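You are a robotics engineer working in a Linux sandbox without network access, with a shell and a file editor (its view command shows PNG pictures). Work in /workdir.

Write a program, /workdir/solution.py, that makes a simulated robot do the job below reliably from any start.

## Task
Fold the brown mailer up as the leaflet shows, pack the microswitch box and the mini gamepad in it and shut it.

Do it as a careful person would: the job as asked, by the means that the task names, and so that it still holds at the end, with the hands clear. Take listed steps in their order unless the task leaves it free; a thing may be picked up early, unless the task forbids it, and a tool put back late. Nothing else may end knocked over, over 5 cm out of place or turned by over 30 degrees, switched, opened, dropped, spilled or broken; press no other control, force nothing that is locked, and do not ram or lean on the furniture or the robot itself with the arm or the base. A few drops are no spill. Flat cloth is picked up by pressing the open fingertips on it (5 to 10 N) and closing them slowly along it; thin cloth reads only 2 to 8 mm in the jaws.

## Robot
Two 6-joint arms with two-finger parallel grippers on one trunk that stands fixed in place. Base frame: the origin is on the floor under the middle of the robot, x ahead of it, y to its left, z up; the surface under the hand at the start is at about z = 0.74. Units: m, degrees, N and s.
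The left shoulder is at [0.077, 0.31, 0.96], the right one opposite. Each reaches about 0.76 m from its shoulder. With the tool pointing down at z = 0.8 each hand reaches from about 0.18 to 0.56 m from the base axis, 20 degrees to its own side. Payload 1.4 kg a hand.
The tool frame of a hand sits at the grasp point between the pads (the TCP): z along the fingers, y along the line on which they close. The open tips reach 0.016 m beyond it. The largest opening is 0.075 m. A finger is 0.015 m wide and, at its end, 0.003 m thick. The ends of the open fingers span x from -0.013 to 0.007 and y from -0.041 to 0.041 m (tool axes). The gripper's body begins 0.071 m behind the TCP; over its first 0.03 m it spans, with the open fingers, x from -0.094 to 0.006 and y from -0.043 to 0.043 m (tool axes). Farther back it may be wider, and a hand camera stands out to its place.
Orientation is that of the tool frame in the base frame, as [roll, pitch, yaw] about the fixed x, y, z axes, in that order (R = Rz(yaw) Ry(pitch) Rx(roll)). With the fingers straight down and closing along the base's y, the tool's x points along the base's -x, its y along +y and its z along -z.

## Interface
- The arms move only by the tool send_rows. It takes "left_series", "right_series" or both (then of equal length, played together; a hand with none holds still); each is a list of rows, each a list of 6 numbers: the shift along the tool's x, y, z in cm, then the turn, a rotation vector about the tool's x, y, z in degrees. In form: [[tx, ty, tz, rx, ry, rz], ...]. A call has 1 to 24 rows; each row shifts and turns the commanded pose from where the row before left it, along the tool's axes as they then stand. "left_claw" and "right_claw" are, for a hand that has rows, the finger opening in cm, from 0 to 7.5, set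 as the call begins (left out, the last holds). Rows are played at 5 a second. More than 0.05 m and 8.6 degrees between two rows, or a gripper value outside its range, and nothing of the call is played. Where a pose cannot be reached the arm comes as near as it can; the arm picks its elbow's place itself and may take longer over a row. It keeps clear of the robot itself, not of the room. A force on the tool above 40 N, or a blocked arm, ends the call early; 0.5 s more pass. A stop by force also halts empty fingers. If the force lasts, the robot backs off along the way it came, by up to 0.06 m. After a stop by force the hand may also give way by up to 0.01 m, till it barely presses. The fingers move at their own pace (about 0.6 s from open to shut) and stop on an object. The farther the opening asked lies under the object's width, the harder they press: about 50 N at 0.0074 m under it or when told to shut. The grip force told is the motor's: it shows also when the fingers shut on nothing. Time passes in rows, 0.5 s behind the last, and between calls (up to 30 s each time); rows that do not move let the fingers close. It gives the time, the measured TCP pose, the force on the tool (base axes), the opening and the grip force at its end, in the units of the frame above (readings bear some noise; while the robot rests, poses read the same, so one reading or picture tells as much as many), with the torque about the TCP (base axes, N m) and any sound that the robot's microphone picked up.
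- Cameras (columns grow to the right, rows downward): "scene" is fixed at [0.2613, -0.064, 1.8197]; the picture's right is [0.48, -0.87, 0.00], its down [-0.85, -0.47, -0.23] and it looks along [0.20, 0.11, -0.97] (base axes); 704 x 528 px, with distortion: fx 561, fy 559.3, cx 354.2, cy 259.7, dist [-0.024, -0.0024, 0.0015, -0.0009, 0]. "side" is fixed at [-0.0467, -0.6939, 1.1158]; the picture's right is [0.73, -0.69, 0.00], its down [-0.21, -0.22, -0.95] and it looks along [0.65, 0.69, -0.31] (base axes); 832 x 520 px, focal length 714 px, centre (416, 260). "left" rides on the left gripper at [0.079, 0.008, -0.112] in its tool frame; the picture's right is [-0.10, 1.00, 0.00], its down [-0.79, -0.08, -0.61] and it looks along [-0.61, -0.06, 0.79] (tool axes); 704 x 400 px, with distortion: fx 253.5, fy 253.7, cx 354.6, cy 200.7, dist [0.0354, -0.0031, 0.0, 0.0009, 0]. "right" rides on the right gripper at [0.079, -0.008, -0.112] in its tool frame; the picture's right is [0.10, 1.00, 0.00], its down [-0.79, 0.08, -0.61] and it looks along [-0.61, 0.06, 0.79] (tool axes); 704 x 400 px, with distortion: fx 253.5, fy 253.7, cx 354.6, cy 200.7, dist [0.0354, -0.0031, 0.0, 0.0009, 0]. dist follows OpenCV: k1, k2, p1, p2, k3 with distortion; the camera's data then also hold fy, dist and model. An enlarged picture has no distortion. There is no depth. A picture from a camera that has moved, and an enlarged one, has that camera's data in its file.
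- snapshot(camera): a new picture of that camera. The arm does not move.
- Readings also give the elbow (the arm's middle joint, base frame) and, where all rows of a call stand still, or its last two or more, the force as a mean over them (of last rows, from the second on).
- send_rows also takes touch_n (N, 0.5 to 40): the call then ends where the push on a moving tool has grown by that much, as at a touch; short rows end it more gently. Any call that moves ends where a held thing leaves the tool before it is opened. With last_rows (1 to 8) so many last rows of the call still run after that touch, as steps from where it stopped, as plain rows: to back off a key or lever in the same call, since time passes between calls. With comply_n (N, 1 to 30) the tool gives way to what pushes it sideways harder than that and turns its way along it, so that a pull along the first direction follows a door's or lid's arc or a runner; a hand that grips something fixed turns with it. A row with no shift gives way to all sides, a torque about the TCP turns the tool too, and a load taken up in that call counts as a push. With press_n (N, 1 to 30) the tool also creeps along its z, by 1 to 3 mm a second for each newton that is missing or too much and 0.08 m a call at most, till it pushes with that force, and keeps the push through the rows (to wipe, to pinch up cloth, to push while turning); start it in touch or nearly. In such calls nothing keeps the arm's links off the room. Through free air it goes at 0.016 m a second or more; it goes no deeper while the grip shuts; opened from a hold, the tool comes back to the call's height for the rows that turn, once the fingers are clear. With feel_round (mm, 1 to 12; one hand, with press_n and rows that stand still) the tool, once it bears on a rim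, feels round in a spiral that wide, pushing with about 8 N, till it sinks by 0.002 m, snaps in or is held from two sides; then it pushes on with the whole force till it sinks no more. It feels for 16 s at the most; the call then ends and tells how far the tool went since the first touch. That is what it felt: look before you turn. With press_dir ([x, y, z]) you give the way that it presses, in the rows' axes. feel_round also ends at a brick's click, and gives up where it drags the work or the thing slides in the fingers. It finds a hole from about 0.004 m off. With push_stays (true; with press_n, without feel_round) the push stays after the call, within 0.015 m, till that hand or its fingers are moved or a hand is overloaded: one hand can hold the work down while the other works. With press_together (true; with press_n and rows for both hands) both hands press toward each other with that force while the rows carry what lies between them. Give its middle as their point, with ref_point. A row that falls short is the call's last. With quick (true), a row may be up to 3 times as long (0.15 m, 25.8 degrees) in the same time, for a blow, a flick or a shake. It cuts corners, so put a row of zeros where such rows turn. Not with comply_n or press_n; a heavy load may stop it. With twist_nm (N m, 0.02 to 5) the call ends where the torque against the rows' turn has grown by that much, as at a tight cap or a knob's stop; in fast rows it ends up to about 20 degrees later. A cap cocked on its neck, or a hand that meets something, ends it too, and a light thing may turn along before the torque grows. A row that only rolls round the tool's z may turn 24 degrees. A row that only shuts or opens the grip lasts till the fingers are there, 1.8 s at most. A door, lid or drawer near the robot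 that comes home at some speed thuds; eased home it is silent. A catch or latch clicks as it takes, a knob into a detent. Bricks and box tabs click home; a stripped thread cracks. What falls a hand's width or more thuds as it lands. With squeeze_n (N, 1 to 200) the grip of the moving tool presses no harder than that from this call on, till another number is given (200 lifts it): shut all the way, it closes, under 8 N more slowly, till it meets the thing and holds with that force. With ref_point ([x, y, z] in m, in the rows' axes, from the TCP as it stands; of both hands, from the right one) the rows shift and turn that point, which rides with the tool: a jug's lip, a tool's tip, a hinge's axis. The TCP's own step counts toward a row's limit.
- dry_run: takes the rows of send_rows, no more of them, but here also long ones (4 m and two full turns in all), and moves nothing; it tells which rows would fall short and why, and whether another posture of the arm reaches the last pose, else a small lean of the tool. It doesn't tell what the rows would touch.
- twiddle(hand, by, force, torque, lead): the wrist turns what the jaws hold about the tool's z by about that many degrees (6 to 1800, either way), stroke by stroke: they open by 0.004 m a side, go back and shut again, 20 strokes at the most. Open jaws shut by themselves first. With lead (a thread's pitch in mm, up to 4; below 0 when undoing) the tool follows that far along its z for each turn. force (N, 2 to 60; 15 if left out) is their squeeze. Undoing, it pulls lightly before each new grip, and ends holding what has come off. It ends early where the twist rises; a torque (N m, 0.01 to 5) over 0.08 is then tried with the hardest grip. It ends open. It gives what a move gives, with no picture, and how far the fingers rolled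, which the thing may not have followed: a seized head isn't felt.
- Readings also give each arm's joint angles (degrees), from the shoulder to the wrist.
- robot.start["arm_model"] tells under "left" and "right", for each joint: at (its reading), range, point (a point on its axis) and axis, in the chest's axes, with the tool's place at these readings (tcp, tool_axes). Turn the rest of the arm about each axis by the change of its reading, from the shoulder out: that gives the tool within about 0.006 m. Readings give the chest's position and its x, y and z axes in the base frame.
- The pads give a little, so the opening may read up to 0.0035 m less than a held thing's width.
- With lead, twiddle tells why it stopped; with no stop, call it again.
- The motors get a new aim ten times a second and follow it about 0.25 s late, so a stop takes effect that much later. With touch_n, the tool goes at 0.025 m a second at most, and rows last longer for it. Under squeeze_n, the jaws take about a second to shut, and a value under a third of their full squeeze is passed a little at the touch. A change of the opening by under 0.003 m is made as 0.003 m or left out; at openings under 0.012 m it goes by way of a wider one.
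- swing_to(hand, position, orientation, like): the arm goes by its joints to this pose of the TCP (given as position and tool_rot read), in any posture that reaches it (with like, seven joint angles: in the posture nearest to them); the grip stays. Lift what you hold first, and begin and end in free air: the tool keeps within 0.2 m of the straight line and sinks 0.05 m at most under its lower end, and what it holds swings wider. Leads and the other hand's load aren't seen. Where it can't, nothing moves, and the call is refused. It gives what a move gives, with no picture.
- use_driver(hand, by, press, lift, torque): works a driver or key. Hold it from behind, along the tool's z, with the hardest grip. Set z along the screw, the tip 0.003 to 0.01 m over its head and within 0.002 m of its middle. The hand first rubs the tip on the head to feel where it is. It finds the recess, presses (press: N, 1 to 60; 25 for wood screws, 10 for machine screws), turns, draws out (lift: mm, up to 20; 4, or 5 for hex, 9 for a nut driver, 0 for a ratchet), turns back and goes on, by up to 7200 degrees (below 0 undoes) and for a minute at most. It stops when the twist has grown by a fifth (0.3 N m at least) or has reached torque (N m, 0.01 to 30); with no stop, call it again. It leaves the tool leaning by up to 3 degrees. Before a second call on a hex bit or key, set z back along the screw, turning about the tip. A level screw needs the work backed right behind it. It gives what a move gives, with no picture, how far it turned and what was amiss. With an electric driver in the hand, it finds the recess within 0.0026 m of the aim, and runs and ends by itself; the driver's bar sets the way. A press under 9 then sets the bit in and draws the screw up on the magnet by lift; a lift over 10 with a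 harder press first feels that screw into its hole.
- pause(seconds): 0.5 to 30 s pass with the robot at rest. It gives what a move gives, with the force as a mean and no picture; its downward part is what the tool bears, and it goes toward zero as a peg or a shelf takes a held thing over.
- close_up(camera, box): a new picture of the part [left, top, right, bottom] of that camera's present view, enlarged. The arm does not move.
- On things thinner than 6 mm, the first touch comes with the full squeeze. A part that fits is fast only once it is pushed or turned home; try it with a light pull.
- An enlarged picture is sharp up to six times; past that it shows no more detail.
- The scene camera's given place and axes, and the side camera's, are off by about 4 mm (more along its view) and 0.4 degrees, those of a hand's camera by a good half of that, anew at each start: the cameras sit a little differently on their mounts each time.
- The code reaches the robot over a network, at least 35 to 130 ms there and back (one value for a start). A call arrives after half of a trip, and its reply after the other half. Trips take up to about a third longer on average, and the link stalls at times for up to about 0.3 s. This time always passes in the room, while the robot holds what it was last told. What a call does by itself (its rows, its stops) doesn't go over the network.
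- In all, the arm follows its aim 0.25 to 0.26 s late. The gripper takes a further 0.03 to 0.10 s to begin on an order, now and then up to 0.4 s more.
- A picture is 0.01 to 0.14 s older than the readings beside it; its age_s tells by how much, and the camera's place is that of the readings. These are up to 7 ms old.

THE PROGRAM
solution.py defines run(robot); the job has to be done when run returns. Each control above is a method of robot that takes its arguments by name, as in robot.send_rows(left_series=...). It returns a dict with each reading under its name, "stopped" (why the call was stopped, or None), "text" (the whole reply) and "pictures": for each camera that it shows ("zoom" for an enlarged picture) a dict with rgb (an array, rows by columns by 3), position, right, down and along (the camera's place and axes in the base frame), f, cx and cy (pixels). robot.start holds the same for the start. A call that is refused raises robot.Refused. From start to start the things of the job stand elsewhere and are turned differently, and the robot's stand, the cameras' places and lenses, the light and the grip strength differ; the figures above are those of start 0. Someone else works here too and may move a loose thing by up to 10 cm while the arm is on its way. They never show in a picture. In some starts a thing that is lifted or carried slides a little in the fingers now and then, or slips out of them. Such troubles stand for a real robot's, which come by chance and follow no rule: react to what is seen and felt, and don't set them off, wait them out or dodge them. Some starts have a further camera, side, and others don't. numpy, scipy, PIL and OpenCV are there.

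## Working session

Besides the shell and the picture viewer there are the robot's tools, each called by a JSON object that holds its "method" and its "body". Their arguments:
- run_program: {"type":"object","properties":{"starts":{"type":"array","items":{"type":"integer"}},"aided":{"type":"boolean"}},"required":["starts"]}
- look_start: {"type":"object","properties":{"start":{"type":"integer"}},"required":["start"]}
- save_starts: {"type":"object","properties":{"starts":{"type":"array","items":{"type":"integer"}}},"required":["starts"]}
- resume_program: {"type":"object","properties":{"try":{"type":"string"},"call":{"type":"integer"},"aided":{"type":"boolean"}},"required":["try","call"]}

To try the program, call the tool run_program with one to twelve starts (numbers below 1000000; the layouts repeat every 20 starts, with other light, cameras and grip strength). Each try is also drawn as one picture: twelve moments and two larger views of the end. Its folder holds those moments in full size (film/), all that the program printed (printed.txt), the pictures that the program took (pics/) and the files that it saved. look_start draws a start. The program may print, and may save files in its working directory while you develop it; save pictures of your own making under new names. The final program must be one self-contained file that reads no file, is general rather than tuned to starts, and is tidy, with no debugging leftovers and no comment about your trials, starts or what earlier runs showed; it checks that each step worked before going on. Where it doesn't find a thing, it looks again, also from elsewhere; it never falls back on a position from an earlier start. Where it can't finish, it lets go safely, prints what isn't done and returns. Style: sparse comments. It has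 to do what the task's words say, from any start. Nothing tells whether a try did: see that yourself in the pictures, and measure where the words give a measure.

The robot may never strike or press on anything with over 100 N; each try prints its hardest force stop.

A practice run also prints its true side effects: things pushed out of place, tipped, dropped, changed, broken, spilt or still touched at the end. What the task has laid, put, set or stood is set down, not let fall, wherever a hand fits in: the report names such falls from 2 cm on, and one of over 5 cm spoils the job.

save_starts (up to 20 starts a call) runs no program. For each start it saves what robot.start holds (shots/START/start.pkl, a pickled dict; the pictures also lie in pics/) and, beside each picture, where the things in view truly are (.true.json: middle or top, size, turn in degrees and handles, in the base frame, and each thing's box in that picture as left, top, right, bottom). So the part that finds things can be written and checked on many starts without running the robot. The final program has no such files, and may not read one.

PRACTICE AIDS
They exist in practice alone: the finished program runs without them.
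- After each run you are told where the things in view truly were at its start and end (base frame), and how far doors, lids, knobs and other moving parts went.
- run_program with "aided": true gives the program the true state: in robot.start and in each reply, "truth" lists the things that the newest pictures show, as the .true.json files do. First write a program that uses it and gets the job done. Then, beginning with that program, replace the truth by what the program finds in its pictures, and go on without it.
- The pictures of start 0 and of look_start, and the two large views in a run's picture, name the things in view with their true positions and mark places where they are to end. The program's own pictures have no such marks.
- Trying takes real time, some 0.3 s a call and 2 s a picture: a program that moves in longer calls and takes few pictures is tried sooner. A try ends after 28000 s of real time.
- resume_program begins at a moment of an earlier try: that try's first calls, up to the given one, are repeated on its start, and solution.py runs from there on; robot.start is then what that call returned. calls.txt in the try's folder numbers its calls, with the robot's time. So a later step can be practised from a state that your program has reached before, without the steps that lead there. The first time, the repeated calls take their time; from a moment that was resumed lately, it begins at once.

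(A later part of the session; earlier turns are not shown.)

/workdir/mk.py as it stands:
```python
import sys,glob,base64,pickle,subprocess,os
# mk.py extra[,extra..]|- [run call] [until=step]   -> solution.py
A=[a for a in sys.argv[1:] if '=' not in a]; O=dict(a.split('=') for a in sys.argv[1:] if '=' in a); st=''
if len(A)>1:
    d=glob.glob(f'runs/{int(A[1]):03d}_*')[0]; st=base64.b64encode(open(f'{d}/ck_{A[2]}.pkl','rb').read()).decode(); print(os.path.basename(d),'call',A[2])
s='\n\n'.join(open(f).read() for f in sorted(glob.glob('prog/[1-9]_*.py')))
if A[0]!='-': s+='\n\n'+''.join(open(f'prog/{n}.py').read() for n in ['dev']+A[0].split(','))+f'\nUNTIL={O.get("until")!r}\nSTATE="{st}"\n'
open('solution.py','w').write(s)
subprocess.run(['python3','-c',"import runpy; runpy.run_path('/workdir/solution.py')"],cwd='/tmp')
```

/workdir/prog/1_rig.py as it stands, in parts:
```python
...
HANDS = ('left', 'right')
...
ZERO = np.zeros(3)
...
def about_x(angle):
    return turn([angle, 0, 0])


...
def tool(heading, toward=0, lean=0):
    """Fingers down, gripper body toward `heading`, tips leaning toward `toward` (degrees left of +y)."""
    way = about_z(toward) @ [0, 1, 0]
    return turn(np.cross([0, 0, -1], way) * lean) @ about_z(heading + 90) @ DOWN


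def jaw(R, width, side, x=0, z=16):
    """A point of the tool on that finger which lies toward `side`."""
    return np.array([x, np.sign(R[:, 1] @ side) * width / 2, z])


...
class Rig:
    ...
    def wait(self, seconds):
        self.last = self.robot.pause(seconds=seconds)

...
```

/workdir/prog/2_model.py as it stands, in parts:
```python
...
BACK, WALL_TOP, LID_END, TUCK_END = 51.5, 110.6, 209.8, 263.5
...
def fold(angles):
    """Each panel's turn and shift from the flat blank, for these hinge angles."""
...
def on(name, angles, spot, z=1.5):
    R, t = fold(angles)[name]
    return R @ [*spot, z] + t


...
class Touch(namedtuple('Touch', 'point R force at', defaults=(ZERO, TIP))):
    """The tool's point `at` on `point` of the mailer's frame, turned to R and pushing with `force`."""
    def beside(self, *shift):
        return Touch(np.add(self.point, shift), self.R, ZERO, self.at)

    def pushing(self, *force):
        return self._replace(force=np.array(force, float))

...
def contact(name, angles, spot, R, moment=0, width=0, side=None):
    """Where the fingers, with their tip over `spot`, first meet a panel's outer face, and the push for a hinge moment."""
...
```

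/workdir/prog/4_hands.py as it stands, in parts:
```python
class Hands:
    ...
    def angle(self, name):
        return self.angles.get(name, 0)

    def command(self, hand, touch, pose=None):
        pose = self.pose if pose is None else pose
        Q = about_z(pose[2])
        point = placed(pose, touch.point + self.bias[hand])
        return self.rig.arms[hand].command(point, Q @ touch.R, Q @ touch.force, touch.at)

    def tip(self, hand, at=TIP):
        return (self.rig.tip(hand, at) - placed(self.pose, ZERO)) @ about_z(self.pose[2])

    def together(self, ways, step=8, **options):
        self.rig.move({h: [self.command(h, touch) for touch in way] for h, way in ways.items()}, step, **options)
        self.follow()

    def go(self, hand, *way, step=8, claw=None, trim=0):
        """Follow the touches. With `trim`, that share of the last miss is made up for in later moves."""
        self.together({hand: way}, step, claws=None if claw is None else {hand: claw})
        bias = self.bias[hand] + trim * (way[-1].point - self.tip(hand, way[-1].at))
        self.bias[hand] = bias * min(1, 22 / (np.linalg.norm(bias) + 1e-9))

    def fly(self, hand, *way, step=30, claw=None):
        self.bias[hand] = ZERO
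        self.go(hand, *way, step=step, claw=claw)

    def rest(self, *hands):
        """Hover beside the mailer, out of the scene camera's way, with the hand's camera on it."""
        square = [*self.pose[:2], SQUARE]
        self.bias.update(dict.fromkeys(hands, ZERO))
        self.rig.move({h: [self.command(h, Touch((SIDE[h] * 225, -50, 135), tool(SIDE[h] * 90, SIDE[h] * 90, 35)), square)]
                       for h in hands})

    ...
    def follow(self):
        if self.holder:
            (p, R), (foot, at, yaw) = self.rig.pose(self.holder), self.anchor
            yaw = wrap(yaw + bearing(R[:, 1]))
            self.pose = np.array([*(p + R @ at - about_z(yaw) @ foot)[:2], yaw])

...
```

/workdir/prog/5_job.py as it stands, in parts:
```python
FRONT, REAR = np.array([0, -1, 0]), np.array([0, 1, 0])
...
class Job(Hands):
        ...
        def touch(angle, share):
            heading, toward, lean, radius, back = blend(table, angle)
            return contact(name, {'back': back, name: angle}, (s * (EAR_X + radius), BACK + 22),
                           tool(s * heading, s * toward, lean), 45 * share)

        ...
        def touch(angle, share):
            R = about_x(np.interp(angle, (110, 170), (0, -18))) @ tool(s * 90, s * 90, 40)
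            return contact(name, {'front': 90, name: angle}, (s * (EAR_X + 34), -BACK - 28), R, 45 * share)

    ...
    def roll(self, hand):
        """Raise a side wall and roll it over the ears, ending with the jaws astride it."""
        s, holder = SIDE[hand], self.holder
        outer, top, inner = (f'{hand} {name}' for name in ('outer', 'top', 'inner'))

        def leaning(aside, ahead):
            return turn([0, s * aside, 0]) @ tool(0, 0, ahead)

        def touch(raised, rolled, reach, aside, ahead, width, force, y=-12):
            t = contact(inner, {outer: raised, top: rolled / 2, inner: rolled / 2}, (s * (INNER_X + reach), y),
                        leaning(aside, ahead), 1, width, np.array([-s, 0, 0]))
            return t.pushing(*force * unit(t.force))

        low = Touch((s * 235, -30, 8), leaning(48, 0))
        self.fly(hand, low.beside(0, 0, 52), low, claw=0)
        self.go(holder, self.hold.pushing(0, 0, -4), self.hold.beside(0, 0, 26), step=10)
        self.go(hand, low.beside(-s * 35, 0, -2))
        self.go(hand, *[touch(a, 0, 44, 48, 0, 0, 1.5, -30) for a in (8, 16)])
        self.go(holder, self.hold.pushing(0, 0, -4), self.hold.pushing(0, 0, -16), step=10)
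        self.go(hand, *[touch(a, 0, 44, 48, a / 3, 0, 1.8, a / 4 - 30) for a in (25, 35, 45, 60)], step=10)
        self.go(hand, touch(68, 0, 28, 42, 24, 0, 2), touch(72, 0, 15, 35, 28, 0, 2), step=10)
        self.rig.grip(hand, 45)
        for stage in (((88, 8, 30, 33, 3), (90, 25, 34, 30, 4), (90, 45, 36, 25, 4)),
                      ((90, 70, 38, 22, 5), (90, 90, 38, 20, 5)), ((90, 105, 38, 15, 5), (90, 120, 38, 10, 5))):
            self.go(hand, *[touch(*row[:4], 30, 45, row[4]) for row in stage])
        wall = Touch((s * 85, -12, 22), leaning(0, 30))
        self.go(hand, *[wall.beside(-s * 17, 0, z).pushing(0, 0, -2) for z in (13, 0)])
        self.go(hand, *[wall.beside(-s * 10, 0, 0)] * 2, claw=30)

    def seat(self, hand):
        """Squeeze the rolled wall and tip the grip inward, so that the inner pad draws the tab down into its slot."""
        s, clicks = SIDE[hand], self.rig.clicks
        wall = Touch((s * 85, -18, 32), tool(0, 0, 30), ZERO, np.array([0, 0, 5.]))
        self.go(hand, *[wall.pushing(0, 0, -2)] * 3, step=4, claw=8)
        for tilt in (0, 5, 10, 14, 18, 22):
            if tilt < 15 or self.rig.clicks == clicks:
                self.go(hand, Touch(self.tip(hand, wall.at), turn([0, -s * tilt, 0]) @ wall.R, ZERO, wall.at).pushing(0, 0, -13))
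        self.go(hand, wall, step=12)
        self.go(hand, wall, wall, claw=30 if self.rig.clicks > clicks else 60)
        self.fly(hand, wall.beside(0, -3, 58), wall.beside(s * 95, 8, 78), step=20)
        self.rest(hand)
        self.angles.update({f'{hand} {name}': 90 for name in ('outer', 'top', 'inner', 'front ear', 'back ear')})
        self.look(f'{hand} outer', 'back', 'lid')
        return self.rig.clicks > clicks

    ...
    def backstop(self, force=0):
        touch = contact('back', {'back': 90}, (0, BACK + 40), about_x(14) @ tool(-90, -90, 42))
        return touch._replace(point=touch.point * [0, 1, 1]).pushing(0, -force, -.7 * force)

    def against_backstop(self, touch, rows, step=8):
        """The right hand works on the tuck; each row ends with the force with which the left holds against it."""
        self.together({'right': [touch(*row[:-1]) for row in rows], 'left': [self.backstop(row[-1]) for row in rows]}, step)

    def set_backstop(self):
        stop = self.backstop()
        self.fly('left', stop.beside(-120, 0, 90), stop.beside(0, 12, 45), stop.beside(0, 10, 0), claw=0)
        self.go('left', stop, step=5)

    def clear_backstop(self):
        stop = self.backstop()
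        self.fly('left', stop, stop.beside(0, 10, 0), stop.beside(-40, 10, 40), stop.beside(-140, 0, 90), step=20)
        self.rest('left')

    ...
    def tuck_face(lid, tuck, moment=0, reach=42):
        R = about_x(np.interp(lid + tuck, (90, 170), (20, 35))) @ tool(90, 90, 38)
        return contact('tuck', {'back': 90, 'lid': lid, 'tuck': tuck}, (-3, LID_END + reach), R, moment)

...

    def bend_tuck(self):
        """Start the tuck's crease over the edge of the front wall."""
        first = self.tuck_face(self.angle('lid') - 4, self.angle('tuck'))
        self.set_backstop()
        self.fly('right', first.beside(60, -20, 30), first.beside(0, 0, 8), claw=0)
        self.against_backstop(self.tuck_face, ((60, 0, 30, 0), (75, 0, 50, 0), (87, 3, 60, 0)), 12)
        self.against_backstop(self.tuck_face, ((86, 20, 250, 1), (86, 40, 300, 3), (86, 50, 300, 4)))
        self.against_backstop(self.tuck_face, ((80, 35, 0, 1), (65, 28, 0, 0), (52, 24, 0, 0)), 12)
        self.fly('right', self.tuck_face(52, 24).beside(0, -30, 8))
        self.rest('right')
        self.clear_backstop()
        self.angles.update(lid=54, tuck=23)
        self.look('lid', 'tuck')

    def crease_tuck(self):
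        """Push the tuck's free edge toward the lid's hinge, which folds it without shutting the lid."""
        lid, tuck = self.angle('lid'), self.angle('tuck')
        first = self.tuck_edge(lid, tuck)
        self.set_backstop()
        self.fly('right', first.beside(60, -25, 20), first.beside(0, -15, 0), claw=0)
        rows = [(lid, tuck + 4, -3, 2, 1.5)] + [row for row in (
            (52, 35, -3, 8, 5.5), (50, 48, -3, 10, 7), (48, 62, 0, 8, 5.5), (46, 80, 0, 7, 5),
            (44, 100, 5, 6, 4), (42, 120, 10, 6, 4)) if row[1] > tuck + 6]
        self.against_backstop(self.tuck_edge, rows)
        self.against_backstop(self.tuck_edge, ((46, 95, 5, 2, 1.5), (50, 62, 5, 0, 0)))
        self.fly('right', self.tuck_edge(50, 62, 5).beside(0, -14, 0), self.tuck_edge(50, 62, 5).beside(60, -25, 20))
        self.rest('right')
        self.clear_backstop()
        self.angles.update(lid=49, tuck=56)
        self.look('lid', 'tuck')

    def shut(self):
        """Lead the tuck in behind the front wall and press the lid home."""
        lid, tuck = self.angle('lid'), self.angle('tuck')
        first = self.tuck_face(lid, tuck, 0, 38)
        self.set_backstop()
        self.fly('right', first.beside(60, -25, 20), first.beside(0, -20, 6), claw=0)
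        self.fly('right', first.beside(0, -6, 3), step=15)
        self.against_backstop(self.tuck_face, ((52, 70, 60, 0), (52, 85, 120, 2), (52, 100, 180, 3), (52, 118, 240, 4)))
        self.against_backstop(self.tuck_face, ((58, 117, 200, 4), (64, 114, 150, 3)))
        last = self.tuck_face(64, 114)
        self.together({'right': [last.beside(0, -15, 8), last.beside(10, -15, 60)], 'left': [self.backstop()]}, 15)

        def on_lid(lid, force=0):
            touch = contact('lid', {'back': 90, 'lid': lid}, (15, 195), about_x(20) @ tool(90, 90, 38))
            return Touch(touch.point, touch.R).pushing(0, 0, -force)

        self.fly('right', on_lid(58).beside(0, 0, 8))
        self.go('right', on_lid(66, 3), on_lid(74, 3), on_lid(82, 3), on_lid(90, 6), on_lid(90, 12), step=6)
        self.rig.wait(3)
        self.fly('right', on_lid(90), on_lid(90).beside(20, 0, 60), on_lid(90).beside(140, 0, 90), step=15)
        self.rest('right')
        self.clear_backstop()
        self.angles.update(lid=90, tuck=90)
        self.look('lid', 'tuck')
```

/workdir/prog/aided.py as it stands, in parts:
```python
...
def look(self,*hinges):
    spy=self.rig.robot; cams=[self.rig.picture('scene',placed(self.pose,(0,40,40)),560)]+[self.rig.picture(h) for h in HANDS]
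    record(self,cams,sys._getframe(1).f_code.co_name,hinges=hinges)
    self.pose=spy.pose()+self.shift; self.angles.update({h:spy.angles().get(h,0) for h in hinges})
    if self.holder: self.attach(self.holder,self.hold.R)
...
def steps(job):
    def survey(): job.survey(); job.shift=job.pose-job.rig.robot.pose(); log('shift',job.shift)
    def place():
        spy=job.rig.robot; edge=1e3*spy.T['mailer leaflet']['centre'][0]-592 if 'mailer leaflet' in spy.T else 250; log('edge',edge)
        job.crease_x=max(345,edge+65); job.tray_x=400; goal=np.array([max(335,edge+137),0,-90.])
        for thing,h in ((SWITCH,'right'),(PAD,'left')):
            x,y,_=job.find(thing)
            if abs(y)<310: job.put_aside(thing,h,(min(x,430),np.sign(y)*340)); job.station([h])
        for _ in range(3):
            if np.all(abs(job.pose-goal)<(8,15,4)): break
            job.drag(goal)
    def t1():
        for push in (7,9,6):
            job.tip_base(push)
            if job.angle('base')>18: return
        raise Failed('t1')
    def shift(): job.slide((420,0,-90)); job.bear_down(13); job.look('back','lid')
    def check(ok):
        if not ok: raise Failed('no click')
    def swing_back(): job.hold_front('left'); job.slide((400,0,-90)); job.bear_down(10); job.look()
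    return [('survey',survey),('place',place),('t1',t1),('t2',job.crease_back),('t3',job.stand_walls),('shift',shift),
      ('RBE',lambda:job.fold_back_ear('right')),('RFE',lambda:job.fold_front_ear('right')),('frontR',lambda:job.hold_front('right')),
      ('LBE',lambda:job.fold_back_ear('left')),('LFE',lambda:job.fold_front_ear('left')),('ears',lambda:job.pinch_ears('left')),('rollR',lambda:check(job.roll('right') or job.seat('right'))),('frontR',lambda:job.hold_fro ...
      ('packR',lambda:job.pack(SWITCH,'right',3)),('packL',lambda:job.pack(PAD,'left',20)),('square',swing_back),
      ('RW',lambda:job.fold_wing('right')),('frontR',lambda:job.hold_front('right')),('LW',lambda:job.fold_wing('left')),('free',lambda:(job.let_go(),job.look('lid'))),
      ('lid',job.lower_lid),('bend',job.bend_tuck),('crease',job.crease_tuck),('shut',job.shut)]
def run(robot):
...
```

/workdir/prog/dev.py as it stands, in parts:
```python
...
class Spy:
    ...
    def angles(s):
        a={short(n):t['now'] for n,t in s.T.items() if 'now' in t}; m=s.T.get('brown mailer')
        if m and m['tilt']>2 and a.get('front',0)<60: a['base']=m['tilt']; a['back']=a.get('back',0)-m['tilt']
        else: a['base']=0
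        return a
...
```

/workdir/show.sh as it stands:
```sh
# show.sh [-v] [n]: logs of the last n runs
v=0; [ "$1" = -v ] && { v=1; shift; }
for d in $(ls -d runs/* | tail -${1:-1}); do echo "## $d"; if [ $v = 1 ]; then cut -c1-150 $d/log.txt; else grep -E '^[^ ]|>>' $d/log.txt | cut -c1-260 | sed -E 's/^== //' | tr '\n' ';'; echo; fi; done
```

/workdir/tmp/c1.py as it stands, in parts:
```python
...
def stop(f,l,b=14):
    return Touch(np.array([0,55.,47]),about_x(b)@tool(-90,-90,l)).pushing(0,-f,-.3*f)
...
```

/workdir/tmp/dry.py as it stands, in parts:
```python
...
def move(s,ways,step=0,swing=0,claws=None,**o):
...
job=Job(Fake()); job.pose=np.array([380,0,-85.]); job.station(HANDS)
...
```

```bash
cd /workdir; python3 - <<'E'
s=open('prog/5_job.py').read()
s=s.replace("""        touch = contact('back', {'back': 90}, (0, BACK + 40), about_x(14) @ tool(-90, -90, 42))
        return touch._replace(point=touch.point * [0, 1, 1]).pushing(0, -force, -.7 * force)
""","""        return Touch(np.array([0, 56, 46]), about_x(-18) @ tool(-90, -90, 46)).pushing(0, -force, -.3 * force)
""")
s=s.replace("stop.beside(-120, 0, 90), stop.beside(0, 12, 45), stop.beside(0, 10, 0), claw=0)","stop.beside(-130, 20, 70), stop.beside(-20, 18, 15), stop.beside(0, 10, 0), claw=0)")
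s=s.replace("stop.beside(0, 10, 0), stop.beside(-40, 10, 40), stop.beside(-140, 0, 90), step=20)","stop.beside(0, 12, 0), stop.beside(-40, 18, 20), stop.beside(-140, 15, 80), step=20)")
s=s.replace("""        wall = Touch((s * 85, -12, 22), leaning(0, 30))
""","""        wall = Touch((s * 85, -12, 22), leaning(0, 30))
""")
s=s.replace("""        wall = Touch((s * 85, -18, 32), tool(0, 0, 30), ZERO, np.array([0, 0, 5.]))
        self.go(hand, *[wall""","""        wall = Touch((s * 85, -7, 30), tool(0, 0, 42), ZERO, np.array([0, 0, 5.]))
        self.go(hand, wall.beside(-s * 10, 0, 0))
        self.go(hand, *[wall""")
s=s.replace("for tilt in (0, 5, 10, 14, 18, 22):","for tilt in (0, 5, 10, 13, 17):")
s=s.replace("self.fly(hand, wall.beside(0, -3, 58), wall.beside(s * 95, 8, 78), step=20)","self.fly(hand, wall.beside(0, -12, 58), wall.beside(s * 95, -12, 78), step=20)")
open('prog/5_job.py','w').write(s)
E
python3 mk.py aided; timeout 550 python3 tmp/dry.py from=rollR 2>&1 | cut -c1-100;  python3 mk.py aided 76 362
```

```text
rollR roll:902 arms j5-j5 13
rollR seat:913 arms j5-j5 -7
rollR seat:913 CMD arms j5-j5 9
frontR hold_front:779 r p2 j5-tuck 2
frontR hold_front:783/let_go:590 l p0 finger-lid -0
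frontR hold_front:783/let_go:590 l p0 finger-LW -0
frontR hold_front:783/let_go:590 l p0 body-lid -1
frontR hold_front:783/let_go:590 l p0 body-tuck -1
frontR hold_front:783/let_go:590 l p0 body-LW -0
frontR hold_front:783/let_go:590 l p0 j5-tuck 3
frontR hold_front:783/let_go:590 l p0 finger-tuck -0
frontR hold_front:783/let_go:590 l p1 body-tuck 1
seatL seat:913 arms j5-body 10
packR pack:964 r p2 body-tuck 5
packR pack:964 r p3 body-tuck -0
packR pack:964 r p3 finger-tuck -1
packR pack:964 r p3 finger-lid -0
packR pack:964 r p3 body-lid 2
packR pack:972 r p0 finger-lid -1
packR pack:972 r p0 finger-tuck -1
packR pack:972 r p0 body-tuck -1
packR pack:972 r p1 body-tuck 6
packL pack:964 l p2 body-tuck 5
packL pack:964 l p3 body-tuck -0
packL pack:964 l p3 finger-tuck -1
packL pack:964 l p3 finger-lid -0
packL pack:964 l p3 body-lid 2
packL pack:972 l p0 finger-lid -0
packL pack:972 l p0 finger-tuck -1
packL pack:972 l p0 body-tuck -0
packL pack:972 l p1 body-tuck 8
RW fold_wing:986/fold_flap:796 r p0 finger-lid -1
RW fold_wing:986/fold_flap:796 r p0 finger-tuck -1
frontR hold_front:779 r p2 finger-RW 3
frontR hold_front:779 r p2 body-RW 2
frontR hold_front:779 r p2 j5-tuck 3
frontR hold_front:779 arms finger-finger 10
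frontR hold_front:781 arms finger-finger 4
frontR hold_front:783/let_go:588 arms finger-finger 4
frontR hold_front:783/let_go:590 arms finger-finger 14
LW fold_wing:986/fold_flap:796 l p0 finger-lid -1
LW fold_wing:986/fold_flap:796 l p0 finger-tuck -1
free let_go:590 r p0 body-RW 5
lid lower_lid:1006 r motor chest 2
bend bend_tuck:1051/clear_backstop:1028 l p0 finger-back -1
bend bend_tuck:1051/clear_backstop:1028 l p0 finger-lid -0
bend bend_tuck:1051/clear_backstop:1028 l p1 finger-back 2
bend bend_tuck:1051/clear_backstop:1028 l p1 finger-lid 2
crease crease_tuck:1064 CMD arms body-body 24
crease crease_tuck:1066 r p0 finger-tuck -1
crease crease_tuck:1066 r p0 body-tuck 3
crease crease_tuck:1066 r p1 finger-tuck -1
crease crease_tuck:1068/clear_backstop:1028 l p0 finger-back -1
crease crease_tuck:1068/clear_backstop:1028 l p0 finger-lid -0
crease crease_tuck:1068/clear_backstop:1028 l p1 finger-back 2
crease crease_tuck:1068/clear_backstop:1028 l p1 finger-lid 2
shut shut:1088 r p0 finger-tuck -1
shut shut:1091 r p0 finger-tuck -1
shut shut:1091 r p0 body-lid 2
shut shut:1091 r p0 body-tuck -1
shut shut:1091 r p0 body-RW 8
shut shut:1091 r p1 finger-tuck -1
shut shut:1091 r p2 finger-tuck 1
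shut shut:1093/clear_backstop:1028 l p0 finger-back -1
shut shut:1093/clear_backstop:1028 l p0 finger-lid -0
shut shut:1093/clear_backstop:1028 l p1 finger-back 2
shut shut:1093/clear_backstop:1028 l p1 finger-lid 2
076_start7 call 362
```

{"method": "resume_program", "body": {"try": "076_start7", "call": 362, "aided": true}}

```text
start 7: the program ran to its end; ended at 764 s after 29 calls; force stops 0; side effects: none; picture: runs/077_start7/film.png
truly, at the start (base frame, m): brown mailer middle [0.412, -0.028, 0.741], turned -83.0 degrees; microswitch box middle [0.514, -0.332, 0.748], turned -22.0 degrees; brown mailer inside top [0.416, -0.027, 0.743], turned -83.0 degrees; mini gamepad middle [0.439, 0.347, 0.748], turned -146.0 degrees; brown mailer right front ear middle [0.347, -0.145, 0.741], turned to -0.0 degrees (shut 90.0, open 0.0); brown mailer front wall middle [0.332, -0.038, 0.741], turned to 0.0 degrees (shut 90.0, open 0.0); brown mailer right outer wall middle [0.428, -0.145, 0.741], turned to -0.0 degrees (shut 90.0, open 0.0); brown mailer right wall top middle [0.432, -0.177, 0.741], turned to -0.0 degrees (shut 90.0, open 0.0); brown mailer right inner wall middle [0.436, -0.209, 0.741], turned to -0.0 degrees (shut 90.0, open 0.0); brown mailer left front ear middle [0.32, 0.069, 0.741], turned to -0.0 degrees (shut 90.0, open 0.0); brown mailer right back ear middle [0.505, -0.124, 0.741], turned to 0.0 degrees (shut 90.0, open 0.0); brown mailer back wall middle [0.493, -0.017, 0.741], turned to -0.0 degrees (shut 90.0, open 0.0); brown mailer left outer wall middle [0.397, 0.089, 0.741], turned to -0.0 degrees (shut 90.0, open 0.0); brown mailer left wall top middle [0.393, 0.122, 0.741], turned to -0.0 degrees (shut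 90.0, open 0.0); brown mailer left back ear middle [0.477, 0.089, 0.741], turned to 0.0 degrees (shut 90.0, open 0.0); brown mailer right lid wing middle [0.584, -0.105, 0.741], turned to 0.0 degrees (shut 90.0, open 0.0)
truly, at the end (base frame, m): brown mailer middle [0.399, -0.011, 0.741], turned -69.0 degrees; microswitch box middle [0.4, -0.014, 0.751], turned 111.0 degrees; mini gamepad middle [0.4, -0.006, 0.768], turned 110.0 degrees; brown mailer left lid wing middle [0.377, 0.065, 0.832], turned to 85.0 degrees (shut 90.0, open 0.0); brown mailer right lid wing middle [0.434, -0.082, 0.832], turned to 85.8 degrees (shut 90.0, open 0.0); brown mailer left wall top middle [0.369, 0.069, 0.8], turned to 93.8 degrees (shut 90.0, open 0.0); brown mailer right wall top middle [0.43, -0.09, 0.801], turned to 80.7 degrees (shut 90.0, open 0.0); brown mailer left outer wall middle [0.367, 0.072, 0.771], turned to 89.5 degrees (shut 90.0, open 0.0); brown mailer right outer wall middle [0.431, -0.094, 0.771], turned to 89.6 degrees (shut 90.0, open 0.0); brown mailer left inner wall middle [0.37, 0.065, 0.771], turned to 85.5 degrees (shut 90.0, open 0.0); brown mailer right inner wall middle [0.428, -0.087, 0.773], turned to 98.5 degrees (shut 90.0, open 0.0); brown mailer tuck flap middle [0.375, -0.02, 0.88], turned to 68.9 degrees (shut 90.0, open 0.0); brown mailer front wall middle [0.351, -0.029, 0.771], turned to 90.6 degrees (shut 90.0, open 0.0); brown mailer lid middle [0.423, -0.002, 0.843], turned to 31.8 degrees (shut 90.0, open 0.0); brown mailer back wall middle [0.447, 0.008, 0.771], turned to 89.9 degrees (shut 90.0, open 0.0); yellow t-shirt middle [0.649, 0.517, 0.772], its own corners (two of the hem, then the upper outer ends) [[0.645, 0.596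, 0.741], [0.653, 0.524, 0.741], [0.551, 0.468, 0.741], [0.726, 0.572, 0.741]], the middle of its top edge [0.627, 0.433, 0.745], 20% lying open
truly, parts that move: brown mailer right front ear turns from 90 (shut) to 0 (open) degrees: -0 at the start, -0 to -0 on the way, -0 at the end; brown mailer front wall turns from 90 (shut) to 0 (open) degrees: 0 at the start, 0 to 91.4 on the way, 90.6 at the end; brown mailer right outer wall turns from 90 (shut) to 0 (open) degrees: -0 at the start, -0 to 89.6 on the way, 89.6 at the end; brown mailer right wall top turns from 90 (shut) to 0 (open) degrees: -0 at the start, -0 to 80.7 on the way, 80.7 at the end; brown mailer right inner wall turns from 90 (shut) to 0 (open) degrees: -0 at the start, -0 to 98.9 on the way, 98.5 at the end; brown mailer left front ear turns from 90 (shut) to 0 (open) degrees: -0 at the start, -0 to 89.9 on the way, 89.4 at the end; brown mailer right back ear turns from 90 (shut) to 0 (open) degrees: 0 at the start, 0 to 0 on the way, 0 at the end; brown mailer back wall turns from 90 (shut) to 0 (open) degrees: -0 at the start, -0 to 91.3 on the way, 89.9 at the end
```

```bash
cd /workdir; sh show.sh -v
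```

```text
## runs/077_start7
  set_backstop l(0 66 46)e(2 -2 -5)F(3 9 -2)w0 back=91 front=91 LBE=90 LFE=90 LI=86 LO=90 LT=94 LW=88 lid=54 RBE=90 RFE=90 RI=98 RO=90 RT=81 RW=88 tuc
  set_backstop l(0 56 46)e(4 1 3)F(-1 -3 1)w0 
  crease_tuck r(0 -95 134)e(-1 4 -1)F(-4 3 -1)w0 
  crease_tuck r(0 -31 83)e(-2 -17 -11)F(-1 2 -2)w0 l(0 56 46)e(6 8 4)F(1 -4 -1)w0 lid=37 tuck=137 |387 -0 -85
  crease_tuck r(0 -74 104)e(1 2 0)F(1 -2 0)w0 l(0 56 46)e(4 1 2)F(1 6 -1)w0 lid=43 tuck=72 |393 0 -84
  crease_tuck r(60 -99 124)e(2 1 0)F(3 -3 0)w0 
  clear_backstop l(-140 71 126)e(1 2 4)F(-2 6 1)w0 
== 374 crease t728 
  set_backstop l(0 66 46)e(1 -1 -6)F(3 10 -2)w0 
  set_backstop l(0 56 46)e(3 0 2)F(-1 -5 1)w0 
  shut r(2 -73 124)e(0 4 1)F(-3 2 0)w0 
  shut r(2 -59 121)e(-1 4 1)F(-3 3 0)w0 
  shut r(2 -36 79)e(-3 -12 -12)F(0 2 0)w0 l(0 56 46)e(4 4 3)F(2 1 -1)w0 tuck=132 |390 -1 -82
  shut r(2 -41 60)e(1 -13 -16)F(-1 1 -3)w0 l(0 56 46)e(3 4 3)F(1 0 -1)w0 lid=47
  shut r(12 -56 120)e(0 5 3)F(2 -2 6)w0 l(0 56 46)e(2 1 2)F(0 -1 1)w0 lid=39 tuck=69
  shut r(20 -18 114)e(3 10 1)F(-3 8 0)w0 LW=86 lid=35 RW=86 tuck=102 |390 -7 -75
  shut r(20 -34 62)e(-39 56 49)F(0 0 2)w0 LW=88 lid=50 RW=88 tuck=75 |398 -9 -71
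  shut r(160 -34 152)e(0 5 5)F(1 1 1)w0 LW=85 lid=32 RW=86 tuck=69
  clear_backstop l(-140 71 126)e(2 3 4)F(-1 -5 1)w0 
== 391 shut t764 
end back=90 front=91 LBE=90 LFE=89 LI=86 LO=90 LT=94 LW=85 lid=32 RBE=90 RFE=90 RI=98 RO=90 RT=81 RW=86 tuck=69 |399 -11 -69
```

```bash
cd /workdir
python3 - <<'E'
s=open('prog/4_hands.py').read()
a=s.index("    def together"); b=s.index("    def fly")
s=s[:a]+'''    def together(self, ways, step=8, trim=0, **options):
        """Follow each hand's touches. With `trim`, that share of the last miss is made up for in later moves."""
        self.rig.move({h: [self.command(h, touch) for touch in way] for h, way in ways.items()}, step, **options)
        self.follow()
        for hand, way in ways.items():
            bias = self.bias[hand] + trim * (way[-1].point - self.tip(hand, way[-1].at))
            self.bias[hand] = bias * min(1, 25 / (np.linalg.norm(bias) + 1e-9))

    def go(self, hand, *way, step=8, claw=None, trim=0):
        self.together({hand: way}, step, trim, claws=None if claw is None else {hand: claw})

'''+s[b:]
open('prog/4_hands.py','w').write(s)
s=open('prog/5_job.py').read()
a=s.index("    def against_backstop"); b=s.index("    def set_backstop")
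s=s[:a]+'''    def against_backstop(self, touches, step=8, trim=0):
        """The right hand works on the tuck, touch by touch if trimmed, while the left holds against it."""
        for way in [[touch] for touch in touches] if trim else [touches]:
            self.together({'right': way, 'left': [self.backstop(max(0, .8 * touch.force[1])) for touch in way]}, step, trim)

'''+s[b:]
a=s.index("    def bend_tuck")
s=s[:a]+'''    def bend_tuck(self):
        """Start the tuck's crease over the edge of the front wall."""
        face = self.tuck_face
        first = face(self.angle('lid') - 4, self.angle('tuck'))
        self.set_backstop()
        self.fly('right', first.beside(60, -20, 30), first.beside(0, 0, 8), claw=0)
        self.against_backstop([face(60, 0, 30), face(75, 0, 50), face(87, 3, 60)], 12)
        self.against_backstop([face(86, 20, 250), face(86, 40, 300), face(86, 50, 300)])
        self.against_backstop([face(80, 35), face(65, 28), face(52, 24)], 12)
        self.fly('right', face(52, 24).beside(0, -30, 8))
        self.leave_tuck(lid=54, tuck=22)

    def leave_tuck(self, **expected):
        self.rest('right')
        self.clear_backstop()
        self.angles.update(expected)
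        self.look('lid', 'tuck')

    def crease_tuck(self):
        """Push the tuck's free edge toward the lid's hinge, which folds it without shutting the lid."""
        lid, tuck, edge = self.angle('lid'), self.angle('tuck'), self.tuck_edge
        first = edge(lid, tuck)
        self.set_backstop()
        self.fly('right', first.beside(60, -25, 20), first.beside(0, -15, 0), claw=0)
        self.against_backstop([edge(np.interp(a, (tuck, 100), (lid, 47)), a, np.interp(a, (50, 120), (-3, 10)),
                                    np.interp(a - tuck, (0, 12, 25, 90), (1, 5, 7, 5)))
                               for a in (tuck + 2, 35, 46, 57, 68, 78, 88, 97, 106, 114) if a > tuck], trim=.6)
        self.bias.update(dict.fromkeys(HANDS, ZERO))
        self.against_backstop([edge(47, 95, 5, 1.5), edge(50, 62, 5)])
        self.fly('right', edge(50, 62, 5).beside(0, -14, 0), edge(50, 62, 5).beside(60, -25, 20))
        self.leave_tuck(lid=49, tuck=60)

    def insert_tuck(self):
        """Fold the tuck past square and lead it down behind the front wall."""
        lid, tuck = self.angle('lid'), self.angle('tuck')

        def face(lid, angle):
            return self.tuck_face(lid, angle, 3.5 * max(0, angle - tuck), 35)

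        self.set_backstop()
        self.fly('right', face(lid, tuck).beside(60, -25, 20), face(lid, tuck).beside(0, -20, 6), claw=0)
        self.go('right', face(lid, tuck).beside(0, -6, 3), step=15, trim=.8)
        way = [face(*state) for state in np.linspace((lid, tuck + 5), (52, 110), 5)]
        way += [face(*state) for state in ((54, 112), (57, 112), (60, 111), (63, 110), (66, 108))]
        self.against_backstop(way, trim=.6)
        self.bias.update(dict.fromkeys(HANDS, ZERO))
        self.together({'right': [way[-1].beside(0, -12, 0), way[-1].beside(0, -30, 10), way[-1].beside(70, -30, 50)],
                       'left': [self.backstop()]}, 15)
        self.leave_tuck(lid=65, tuck=102)

    def press_lid(self):
        def on_lid(lid, force=0):
            touch = contact('lid', {'back': 90, 'lid': lid}, (15, 195), about_x(20) @ tool(90, 90, 38))
            return Touch(touch.point, touch.R).pushing(0, 0, -force)

        start = self.angle('lid')
        self.fly('right', on_lid(start).beside(90, 0, 45), on_lid(start).beside(0, 0, 20), claw=0)
        self.go('right', *[on_lid(lid, 3) for lid in np.linspace(start, 86, 4)], on_lid(90, 6), on_lid(90, 12), step=6)
        self.rig.wait(3)
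        self.fly('right', on_lid(90), on_lid(90).beside(20, 0, 60), on_lid(90).beside(140, 0, 90), step=15)
        self.rest('right')
        self.angles.update(lid=90, tuck=90)
        self.look('lid', 'tuck')
'''
open('prog/5_job.py','w').write(s)
s=open('prog/aided.py').read()
s=s.replace("('shut',job.shut)","('insert',job.insert_tuck),('press',job.press_lid)")
open('prog/aided.py','w').write(s)
E
python3 mk.py aided 76 349
```

```text
076_start7 call 349
```

{"method": "resume_program", "body": {"try": "076_start7", "call": 349, "aided": true}}

```text
start 7: the program ran to its end; ended at 781 s after 64 calls; force stops 0; side effects: none; picture: runs/078_start7/film.png
truly, at the start (base frame, m): brown mailer middle [0.412, -0.028, 0.741], turned -83.0 degrees; microswitch box middle [0.514, -0.332, 0.748], turned -22.0 degrees; brown mailer inside top [0.416, -0.027, 0.743], turned -83.0 degrees; mini gamepad middle [0.439, 0.347, 0.748], turned -146.0 degrees; brown mailer right front ear middle [0.347, -0.145, 0.741], turned to -0.0 degrees (shut 90.0, open 0.0); brown mailer front wall middle [0.332, -0.038, 0.741], turned to 0.0 degrees (shut 90.0, open 0.0); brown mailer right outer wall middle [0.428, -0.145, 0.741], turned to -0.0 degrees (shut 90.0, open 0.0); brown mailer right wall top middle [0.432, -0.177, 0.741], turned to -0.0 degrees (shut 90.0, open 0.0); brown mailer right inner wall middle [0.436, -0.209, 0.741], turned to -0.0 degrees (shut 90.0, open 0.0); brown mailer left front ear middle [0.32, 0.069, 0.741], turned to -0.0 degrees (shut 90.0, open 0.0); brown mailer right back ear middle [0.505, -0.124, 0.741], turned to 0.0 degrees (shut 90.0, open 0.0); brown mailer back wall middle [0.493, -0.017, 0.741], turned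 to -0.0 degrees (shut 90.0, open 0.0); brown mailer left outer wall middle [0.397, 0.089, 0.741], turned to -0.0 degrees (shut 90.0, open 0.0); brown mailer left wall top middle [0.393, 0.122, 0.741], turned to -0.0 degrees (shut 90.0, open 0.0); brown mailer left back ear middle [0.477, 0.089, 0.741], turned to 0.0 degrees (shut 90.0, open 0.0); brown mailer right lid wing middle [0.584, -0.105, 0.741], turned to 0.0 degrees (shut 90.0, open 0.0)
truly, at the end (base frame, m): brown mailer middle [0.396, 0.002, 0.741], turned -88.0 degrees; microswitch box middle [0.396, -0.002, 0.751], turned 92.0 degrees; mini gamepad middle [0.399, 0.006, 0.768], turned 92.0 degrees; brown mailer left wall top middle [0.393, 0.087, 0.8], turned to 93.8 degrees (shut 90.0, open 0.0); brown mailer left lid wing middle [0.39, 0.079, 0.811], turned to 88.1 degrees (shut 90.0, open 0.0); brown mailer right wall top middle [0.4, -0.083, 0.801], turned to 80.7 degrees (shut 90.0, open 0.0); brown mailer right lid wing middle [0.396, -0.076, 0.811], turned to 88.1 degrees (shut 90.0, open 0.0); brown mailer left outer wall middle [0.393, 0.09, 0.771], turned to 89.6 degrees (shut 90.0, open 0.0); brown mailer right front ear middle [0.371, -0.084, 0.769], turned to 89.5 degrees (shut 90.0, open 0.0); brown mailer right outer wall middle [0.4, -0.087, 0.771], turned to 89.6 degrees (shut 90.0, open 0.0); brown mailer left inner wall middle [0.393, 0.083, 0.771], turned to 85.5 degrees (shut 90.0, open 0.0); brown mailer right inner wall middle [0.4, -0.08, 0.773], turned to 98.5 degrees (shut 90.0, open 0.0); brown mailer tuck flap middle [0.34, -0.001, 0.848], turned to 54.1 degrees (shut 90.0, open 0.0); brown mailer lid middle [0.405, 0.002, 0.829], turned to 54.3 degrees (shut 90.0,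 open 0.0); brown mailer front wall middle [0.345, 0.0, 0.771], turned to 90.9 degrees (shut 90.0, open 0.0); brown mailer back wall middle [0.447, 0.004, 0.771], turned to 91.3 degrees (shut 90.0, open 0.0)
truly, parts that move: brown mailer right front ear turns from 90 (shut) to 0 (open) degrees: -0 at the start, -0 to 89.5 on the way, 89.5 at the end; brown mailer front wall turns from 90 (shut) to 0 (open) degrees: 0 at the start, 0 to 91.4 on the way, 90.9 at the end; brown mailer right outer wall turns from 90 (shut) to 0 (open) degrees: -0 at the start, -0 to 89.6 on the way, 89.6 at the end; brown mailer right wall top turns from 90 (shut) to 0 (open) degrees: -0 at the start, -0 to 80.7 on the way, 80.7 at the end; brown mailer right inner wall turns from 90 (shut) to 0 (open) degrees: -0 at the start, -0 to 98.9 on the way, 98.5 at the end; brown mailer left front ear turns from 90 (shut) to 0 (open) degrees: -0 at the start, -0 to 89.9 on the way, 89.4 at the end; brown mailer right back ear turns from 90 (shut) to 0 (open) degrees: 0 at the start, 0 to 0 on the way, 0 at the end; brown mailer back wall turns from 90 (shut) to 0 (open) degrees: -0 at the start, -0 to 91.3 on the way, 91.3 at the end
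```

```bash
cd /workdir; sh show.sh -v | grep -v backstop | cut -c1-130
```

```text
## runs/078_start7
  bend_tuck r(2 -33 178)e(-3 3 -1)F(-5 5 2)w0 
  bend_tuck r(2 -90 67)e(1 2 -3)F(-1 0 -4)w0 l(0 56 46)e(2 0 2)F(0 -3 1)w0 lid=84
  bend_tuck r(2 -77 39)e(-4 3 1)F(-2 6 -8)w0 l(0 56 46)e(2 3 3)F(2 2 -1)w0 lid=86 tuck=46
  bend_tuck r(2 -67 133)e(-1 3 4)F(0 0 2)w0 l(0 56 46)e(3 1 4)F(0 1 1)w0 lid=54 tuck=21
  bend_tuck r(2 -97 141)e(3 1 -1)F(3 -3 1)w0 
== 362 bend t704 
  crease_tuck r(0 -96 133)e(-1 4 -1)F(-3 3 0)w0 
  crease_tuck r(0 -81 132)e(-1 4 -1)F(-4 8 1)w0 l(0 56 46)e(2 1 2)F(0 -1 0)w0 
  crease_tuck r(0 -81 123)e(-2 0 -1)F(-1 8 -4)w0 l(0 56 46)e(2 0 1)F(0 -6 1)w0 tuck=36
  crease_tuck r(0 -80 115)e(-3 0 0)F(3 5 -4)w0 l(0 56 46)e(2 -2 1)F(0 -9 0)w0 tuck=48
  crease_tuck r(0 -76 107)e(-3 -1 2)F(-2 5 -3)w0 l(0 56 46)e(2 -2 1)F(-1 -5 -1)w0 tuck=60
  crease_tuck r(0 -72 100)e(-3 -9 0)F(0 2 -2)w0 l(0 56 46)e(2 -1 1)F(1 -5 -1)w0 lid=47 tuck=82
  crease_tuck r(0 -66 93)e(1 -7 -3)F(-1 5 -2)w0 l(0 56 46)e(2 2 2)F(1 -4 0)w0 lid=44 tuck=92 |396 2 -91
  crease_tuck r(0 -60 88)e(3 -4 -3)F(1 0 -2)w0 l(0 56 46)e(1 4 1)F(0 -13 2)w0 tuck=102
  crease_tuck r(0 -53 84)e(3 -3 -4)F(-1 2 -2)w0 l(0 56 46)e(2 6 2)F(3 4 1)w0 tuck=109 |393 4 -92
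  crease_tuck r(0 -45 80)e(3 -1 -2)F(0 1 -2)w0 l(0 56 46)e(2 6 2)F(3 6 0)w0 tuck=117
  crease_tuck r(0 -39 77)e(3 0 -4)F(-1 4 -3)w0 l(0 56 46)e(0 2 0)F(0 -10 3)w0 lid=48
  crease_tuck r(0 -74 104)e(1 2 0)F(3 -5 2)w0 l(0 56 46)e(2 1 2)F(1 3 0)w0 tuck=68 |397 2 -89
  crease_tuck r(60 -99 124)e(2 3 1)F(3 -6 1)w0 tuck=63
== 383 crease t733 
  insert_tuck r(2 -76 123)e(-2 3 -1)F(-6 5 0)w0 
  insert_tuck r(2 -62 120)e(-1 4 -1)F(0 2 -1)w0 
  insert_tuck r(2 -52 115)e(-1 3 2)F(-3 3 -3)w0 l(0 56 46)e(3 0 3)F(2 1 1)w0 tuck=69
  insert_tuck r(2 -50 108)e(-1 2 1)F(0 0 -3)w0 l(0 56 46)e(2 0 2)F(1 -3 0)w0 tuck=80
  insert_tuck r(2 -48 100)e(-1 -1 0)F(-1 1 -5)w0 l(0 56 46)e(1 0 1)F(1 0 1)w0 tuck=92
  insert_tuck r(2 -44 94)e(-1 -4 -2)F(-4 6 -4)w0 l(0 56 46)e(1 0 0)F(0 -4 2)w0 tuck=104
  insert_tuck r(2 -39 88)e(-1 -6 -5)F(-2 6 0)w0 l(0 56 46)e(1 1 0)F(3 1 -2)w0 tuck=116
  insert_tuck r(2 -39 84)e(-1 -8 -6)F(-2 3 -3)w0 l(0 56 46)e(1 1 1)F(4 7 -1)w0 lid=50 tuck=120
  insert_tuck r(2 -40 79)e(3 -7 -6)F(0 1 -5)w0 l(0 56 46)e(1 0 0)F(0 -1 0)w0 
  insert_tuck r(2 -42 75)e(4 -4 -6)F(-1 0 -3)w0 l(0 56 46)e(1 1 0)F(1 -2 -2)w0 tuck=116
  insert_tuck r(2 -43 70)e(3 -3 -4)F(0 1 -5)w0 l(0 56 46)e(0 2 0)F(3 1 0)w0 lid=54
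  insert_tuck r(2 -44 65)e(1 -2 -2)F(-1 1 -3)w0 l(0 56 46)e(0 3 0)F(2 3 -2)w0 tuck=113
  insert_tuck r(72 -74 115)e(1 1 -1)F(5 -3 4)w0 l(0 56 46)e(2 0 3)F(-2 -1 0)w0 tuck=68
== 404 insert t761 
  press_lid r(20 -14 131)e(0 5 -1)F(-2 2 0)w0 
  press_lid r(20 -34 62)e(-1 2 -9)F(-4 4 -18)w0 lid=87 tuck=40
  press_lid r(160 -34 152)e(-1 5 2)F(1 1 3)w0 lid=54 tuck=54
== 413 press t780 
end back=91 front=91 LBE=90 LFE=89 LI=86 LO=90 LT=94 LW=88 lid=54 RBE=90 RFE=90 RI=98 RO=90 RT=81 RW=88 tuck=54 |396 2 -88
```

```bash
cd /workdir
python3 - <<'E'
s=open('prog/5_job.py').read()
a=s.index("    def insert_tuck")
s=s[:a]+'''    def shut(self):
        """With the jaws open, one fingertip keeps the tuck folded in while the other presses the lid down."""
        lid, tuck, width, R = self.angle('lid'), self.angle('tuck'), 41, tool(90, 0, 20)
        near, far = jaw(R, width, FRONT), jaw(R, width, REAR)

        def on_tuck(lid, angle, reach=32):
            angles = {'back': 90, 'lid': lid, 'tuck': angle}
            force = fold(angles)['tuck'][0][:, 2] * 2.6 * max(0, angle - tuck) / reach
            return Touch(on('tuck', angles, (0, LID_END + reach), 0), R, force, near)

        def on_both(lid, angle):
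            Q, t = fold({'back': 90, 'lid': lid})['lid']
            reaches = np.arange(20., 46)
            touches = [on_tuck(lid, angle, reach) for reach in reaches]
            touch = min(touches, key=lambda touch: abs((touch.point + R @ (far - near) - t) @ Q[:, 2]))
            return touch.pushing(*touch.force + Q[:, 2] * (lid - 48) / 8)

        def on_lid(lid, force):
            return Touch(on('lid', {'back': 90, 'lid': lid}, (0, 186), 0), R, np.array([0, 0, -force]), far)

        first = on_tuck(lid, tuck)
        self.set_backstop()
        self.fly('right', first.beside(80, -10, 45), first.beside(0, 0, 25), claw=width)
        self.go('right', first.beside(0, -3, 8), trim=.8)
        self.against_backstop([on_tuck(*state) for state in np.linspace((lid, tuck + 5), (52, 108), 4)]
                              + [on_both(*state) for state in ((54, 112), (58, 112), (62, 111), (66, 108), (70, 104))], trim=.6)
        self.bias.update(dict.fromkeys(HANDS, ZERO))
        self.together({'right': [on_lid(*row) for row in ((72, 3), (78, 3), (84, 4), (90, 6), (90, 13))],
                       'left': [self.backstop()]}, 6)
        self.rig.wait(3)
        self.fly('right', on_lid(90, 0), on_lid(90, 0).beside(20, -10, 70), on_lid(90, 0).beside(140, -10, 90), step=15)
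        self.leave_tuck(lid=90, tuck=90)
'''
open('prog/5_job.py','w').write(s)
s=open('prog/aided.py').read()
s=s.replace("('insert',job.insert_tuck),('press',job.press_lid)","('shut',job.shut)")
open('prog/aided.py','w').write(s)
E
python3 mk.py aided; timeout 550 python3 tmp/dry.py from=shut 2>&1 | cut -c1-100; python3 mk.py aided 78 383
```

```text
shut shut:1097 CMD arms fore-j5 -4
shut shut:1097 arms fore-j5 -4
shut shut:1098 CMD arms fore-j5 -3
shut shut:1098 arms fore-j5 -3
shut shut:1099 CMD arms fore-j5 -14
shut shut:1099 arms fore-j5 -3
shut shut:1102 CMD arms fore-j5 26
shut shut:1105 r p0 finger-tuck -1
shut shut:1105 CMD arms fore-j5 22
shut shut:1105 r p1 finger-tuck -1
shut shut:1106/leave_tuck:1057/clear_backstop:1030 l p0 finger-back -1
shut shut:1106/leave_tuck:1057/clear_backstop:1030 l p0 finger-lid -0
shut shut:1106/leave_tuck:1057/clear_backstop:1030 l p1 finger-back 2
shut shut:1106/leave_tuck:1057/clear_backstop:1030 l p1 finger-lid 2
078_start7 call 383
```

{"method": "resume_program", "body": {"try": "078_start7", "call": 383, "aided": true}}

```text
start 7: the program ran to its end; ended at 740 s after 3 calls; force stops 0; side effects: none; picture: runs/079_start7/film.png
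truly, at the start (base frame, m): brown mailer middle [0.412, -0.028, 0.741], turned -83.0 degrees; microswitch box middle [0.514, -0.332, 0.748], turned -22.0 degrees; brown mailer inside top [0.416, -0.027, 0.743], turned -83.0 degrees; mini gamepad middle [0.439, 0.347, 0.748], turned -146.0 degrees; brown mailer right front ear middle [0.347, -0.145, 0.741], turned to -0.0 degrees (shut 90.0, open 0.0); brown mailer front wall middle [0.332, -0.038, 0.741], turned to 0.0 degrees (shut 90.0, open 0.0); brown mailer right outer wall middle [0.428, -0.145, 0.741], turned to -0.0 degrees (shut 90.0, open 0.0); brown mailer right wall top middle [0.432, -0.177, 0.741], turned to -0.0 degrees (shut 90.0, open 0.0); brown mailer right inner wall middle [0.436, -0.209, 0.741], turned to -0.0 degrees (shut 90.0, open 0.0); brown mailer left front ear middle [0.32, 0.069, 0.741], turned to -0.0 degrees (shut 90.0, open 0.0); brown mailer right back ear middle [0.505, -0.124, 0.741], turned to 0.0 degrees (shut 90.0, open 0.0); brown mailer back wall middle [0.493, -0.017, 0.741], turned to -0.0 degrees (shut 90.0, open 0.0); brown mailer left outer wall middle [0.397, 0.089, 0.741], turned to -0.0 degrees (shut 90.0, open 0.0); brown mailer left wall top middle [0.393, 0.122, 0.741], turned to -0.0 degrees (shut 90.0, open 0.0); brown mailer left back ear middle [0.477, 0.089, 0.741], turned to 0.0 degrees (shut 90.0, open 0.0); brown mailer right lid wing middle [0.584, -0.105, 0.741], turned to 0.0 degrees (shut 90.0, open 0.0)
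truly, at the end (base frame, m): brown mailer middle [0.397, 0.002, 0.741], turned -89.0 degrees; microswitch box middle [0.396, -0.002, 0.751], turned 91.0 degrees; mini gamepad middle [0.398, 0.006, 0.768], turned 91.0 degrees; brown mailer back wall middle [0.448, 0.003, 0.771], turned to 89.8 degrees (shut 90.0, open 0.0); brown mailer tuck flap middle [0.351, 0.001, 0.86], turned to 63.2 degrees (shut 90.0, open 0.0); brown mailer lid middle [0.412, 0.002, 0.835], turned to 47.1 degrees (shut 90.0, open 0.0); brown mailer left lid wing middle [0.395, 0.08, 0.819], turned to 87.8 degrees (shut 90.0, open 0.0); brown mailer left inner wall middle [0.395, 0.083, 0.771], turned to 85.5 degrees (shut 90.0, open 0.0); brown mailer left wall top middle [0.395, 0.087, 0.8], turned to 93.8 degrees (shut 90.0, open 0.0); brown mailer left outer wall middle [0.395, 0.09, 0.771], turned to 89.5 degrees (shut 90.0, open 0.0); brown mailer front wall middle [0.346, 0.001, 0.771], turned to 90.5 degrees (shut 90.0, open 0.0); brown mailer right lid wing middle [0.399, -0.076, 0.819], turned to 87.8 degrees (shut 90.0, open 0.0); brown mailer right inner wall middle [0.399, -0.079, 0.773], turned to 98.5 degrees (shut 90.0, open 0.0); brown mailer right wall top middle [0.399, -0.083, 0.801], turned to 80.7 degrees (shut 90.0, open 0.0); brown mailer right outer wall middle [0.399, -0.087, 0.771], turned to 89.6 degrees (shut 90.0, open 0.0); brown mailer right front ear middle [0.37, -0.084, 0.769], turned to 89.5 degrees (shut 90.0, open 0.0)
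truly, parts that move: brown mailer right front ear turns from 90 (shut) to 0 (open) degrees: -0 at the start, -0 to 89.5 on the way, 89.5 at the end; brown mailer front wall turns from 90 (shut) to 0 (open) degrees: 0 at the start, 0 to 91.4 on the way, 90.5 at the end; brown mailer right outer wall turns from 90 (shut) to 0 (open) degrees: -0 at the start, -0 to 89.6 on the way, 89.6 at the end; brown mailer right wall top turns from 90 (shut) to 0 (open) degrees: -0 at the start, -0 to 80.7 on the way, 80.7 at the end; brown mailer right inner wall turns from 90 (shut) to 0 (open) degrees: -0 at the start, -0 to 98.6 on the way, 98.5 at the end; brown mailer left front ear turns from 90 (shut) to 0 (open) degrees: -0 at the start, -0 to 89.5 on the way, 89.4 at the end; brown mailer right back ear turns from 90 (shut) to 0 (open) degrees: 0 at the start, 0 to 0 on the way, 0 at the end; brown mailer back wall turns from 90 (shut) to 0 (open) degrees: -0 at the start, -0 to 91.3 on the way, 89.8 at the end
```

```bash
cd /workdir; sh show.sh -v | grep -v backstop | cut -c1-130
```

```text
## runs/079_start7
   >> right hand out of reach, approached as far as the arm can: row 9 (row 9: the arm would meet the other arm; short by 0.015 m 
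ERR Failed('an arm was stopped on its way') [('shut', 1097), ('fly', 549), ('go', 545), ('together', 1166), ('together', 538), ('m
end back=90 front=90 LBE=90 LFE=89 LI=86 LO=90 LT=94 LW=88 lid=47 RBE=90 RFE=90 RI=98 RO=90 RT=81 RW=88 tuck=63 |397 2 -89
```

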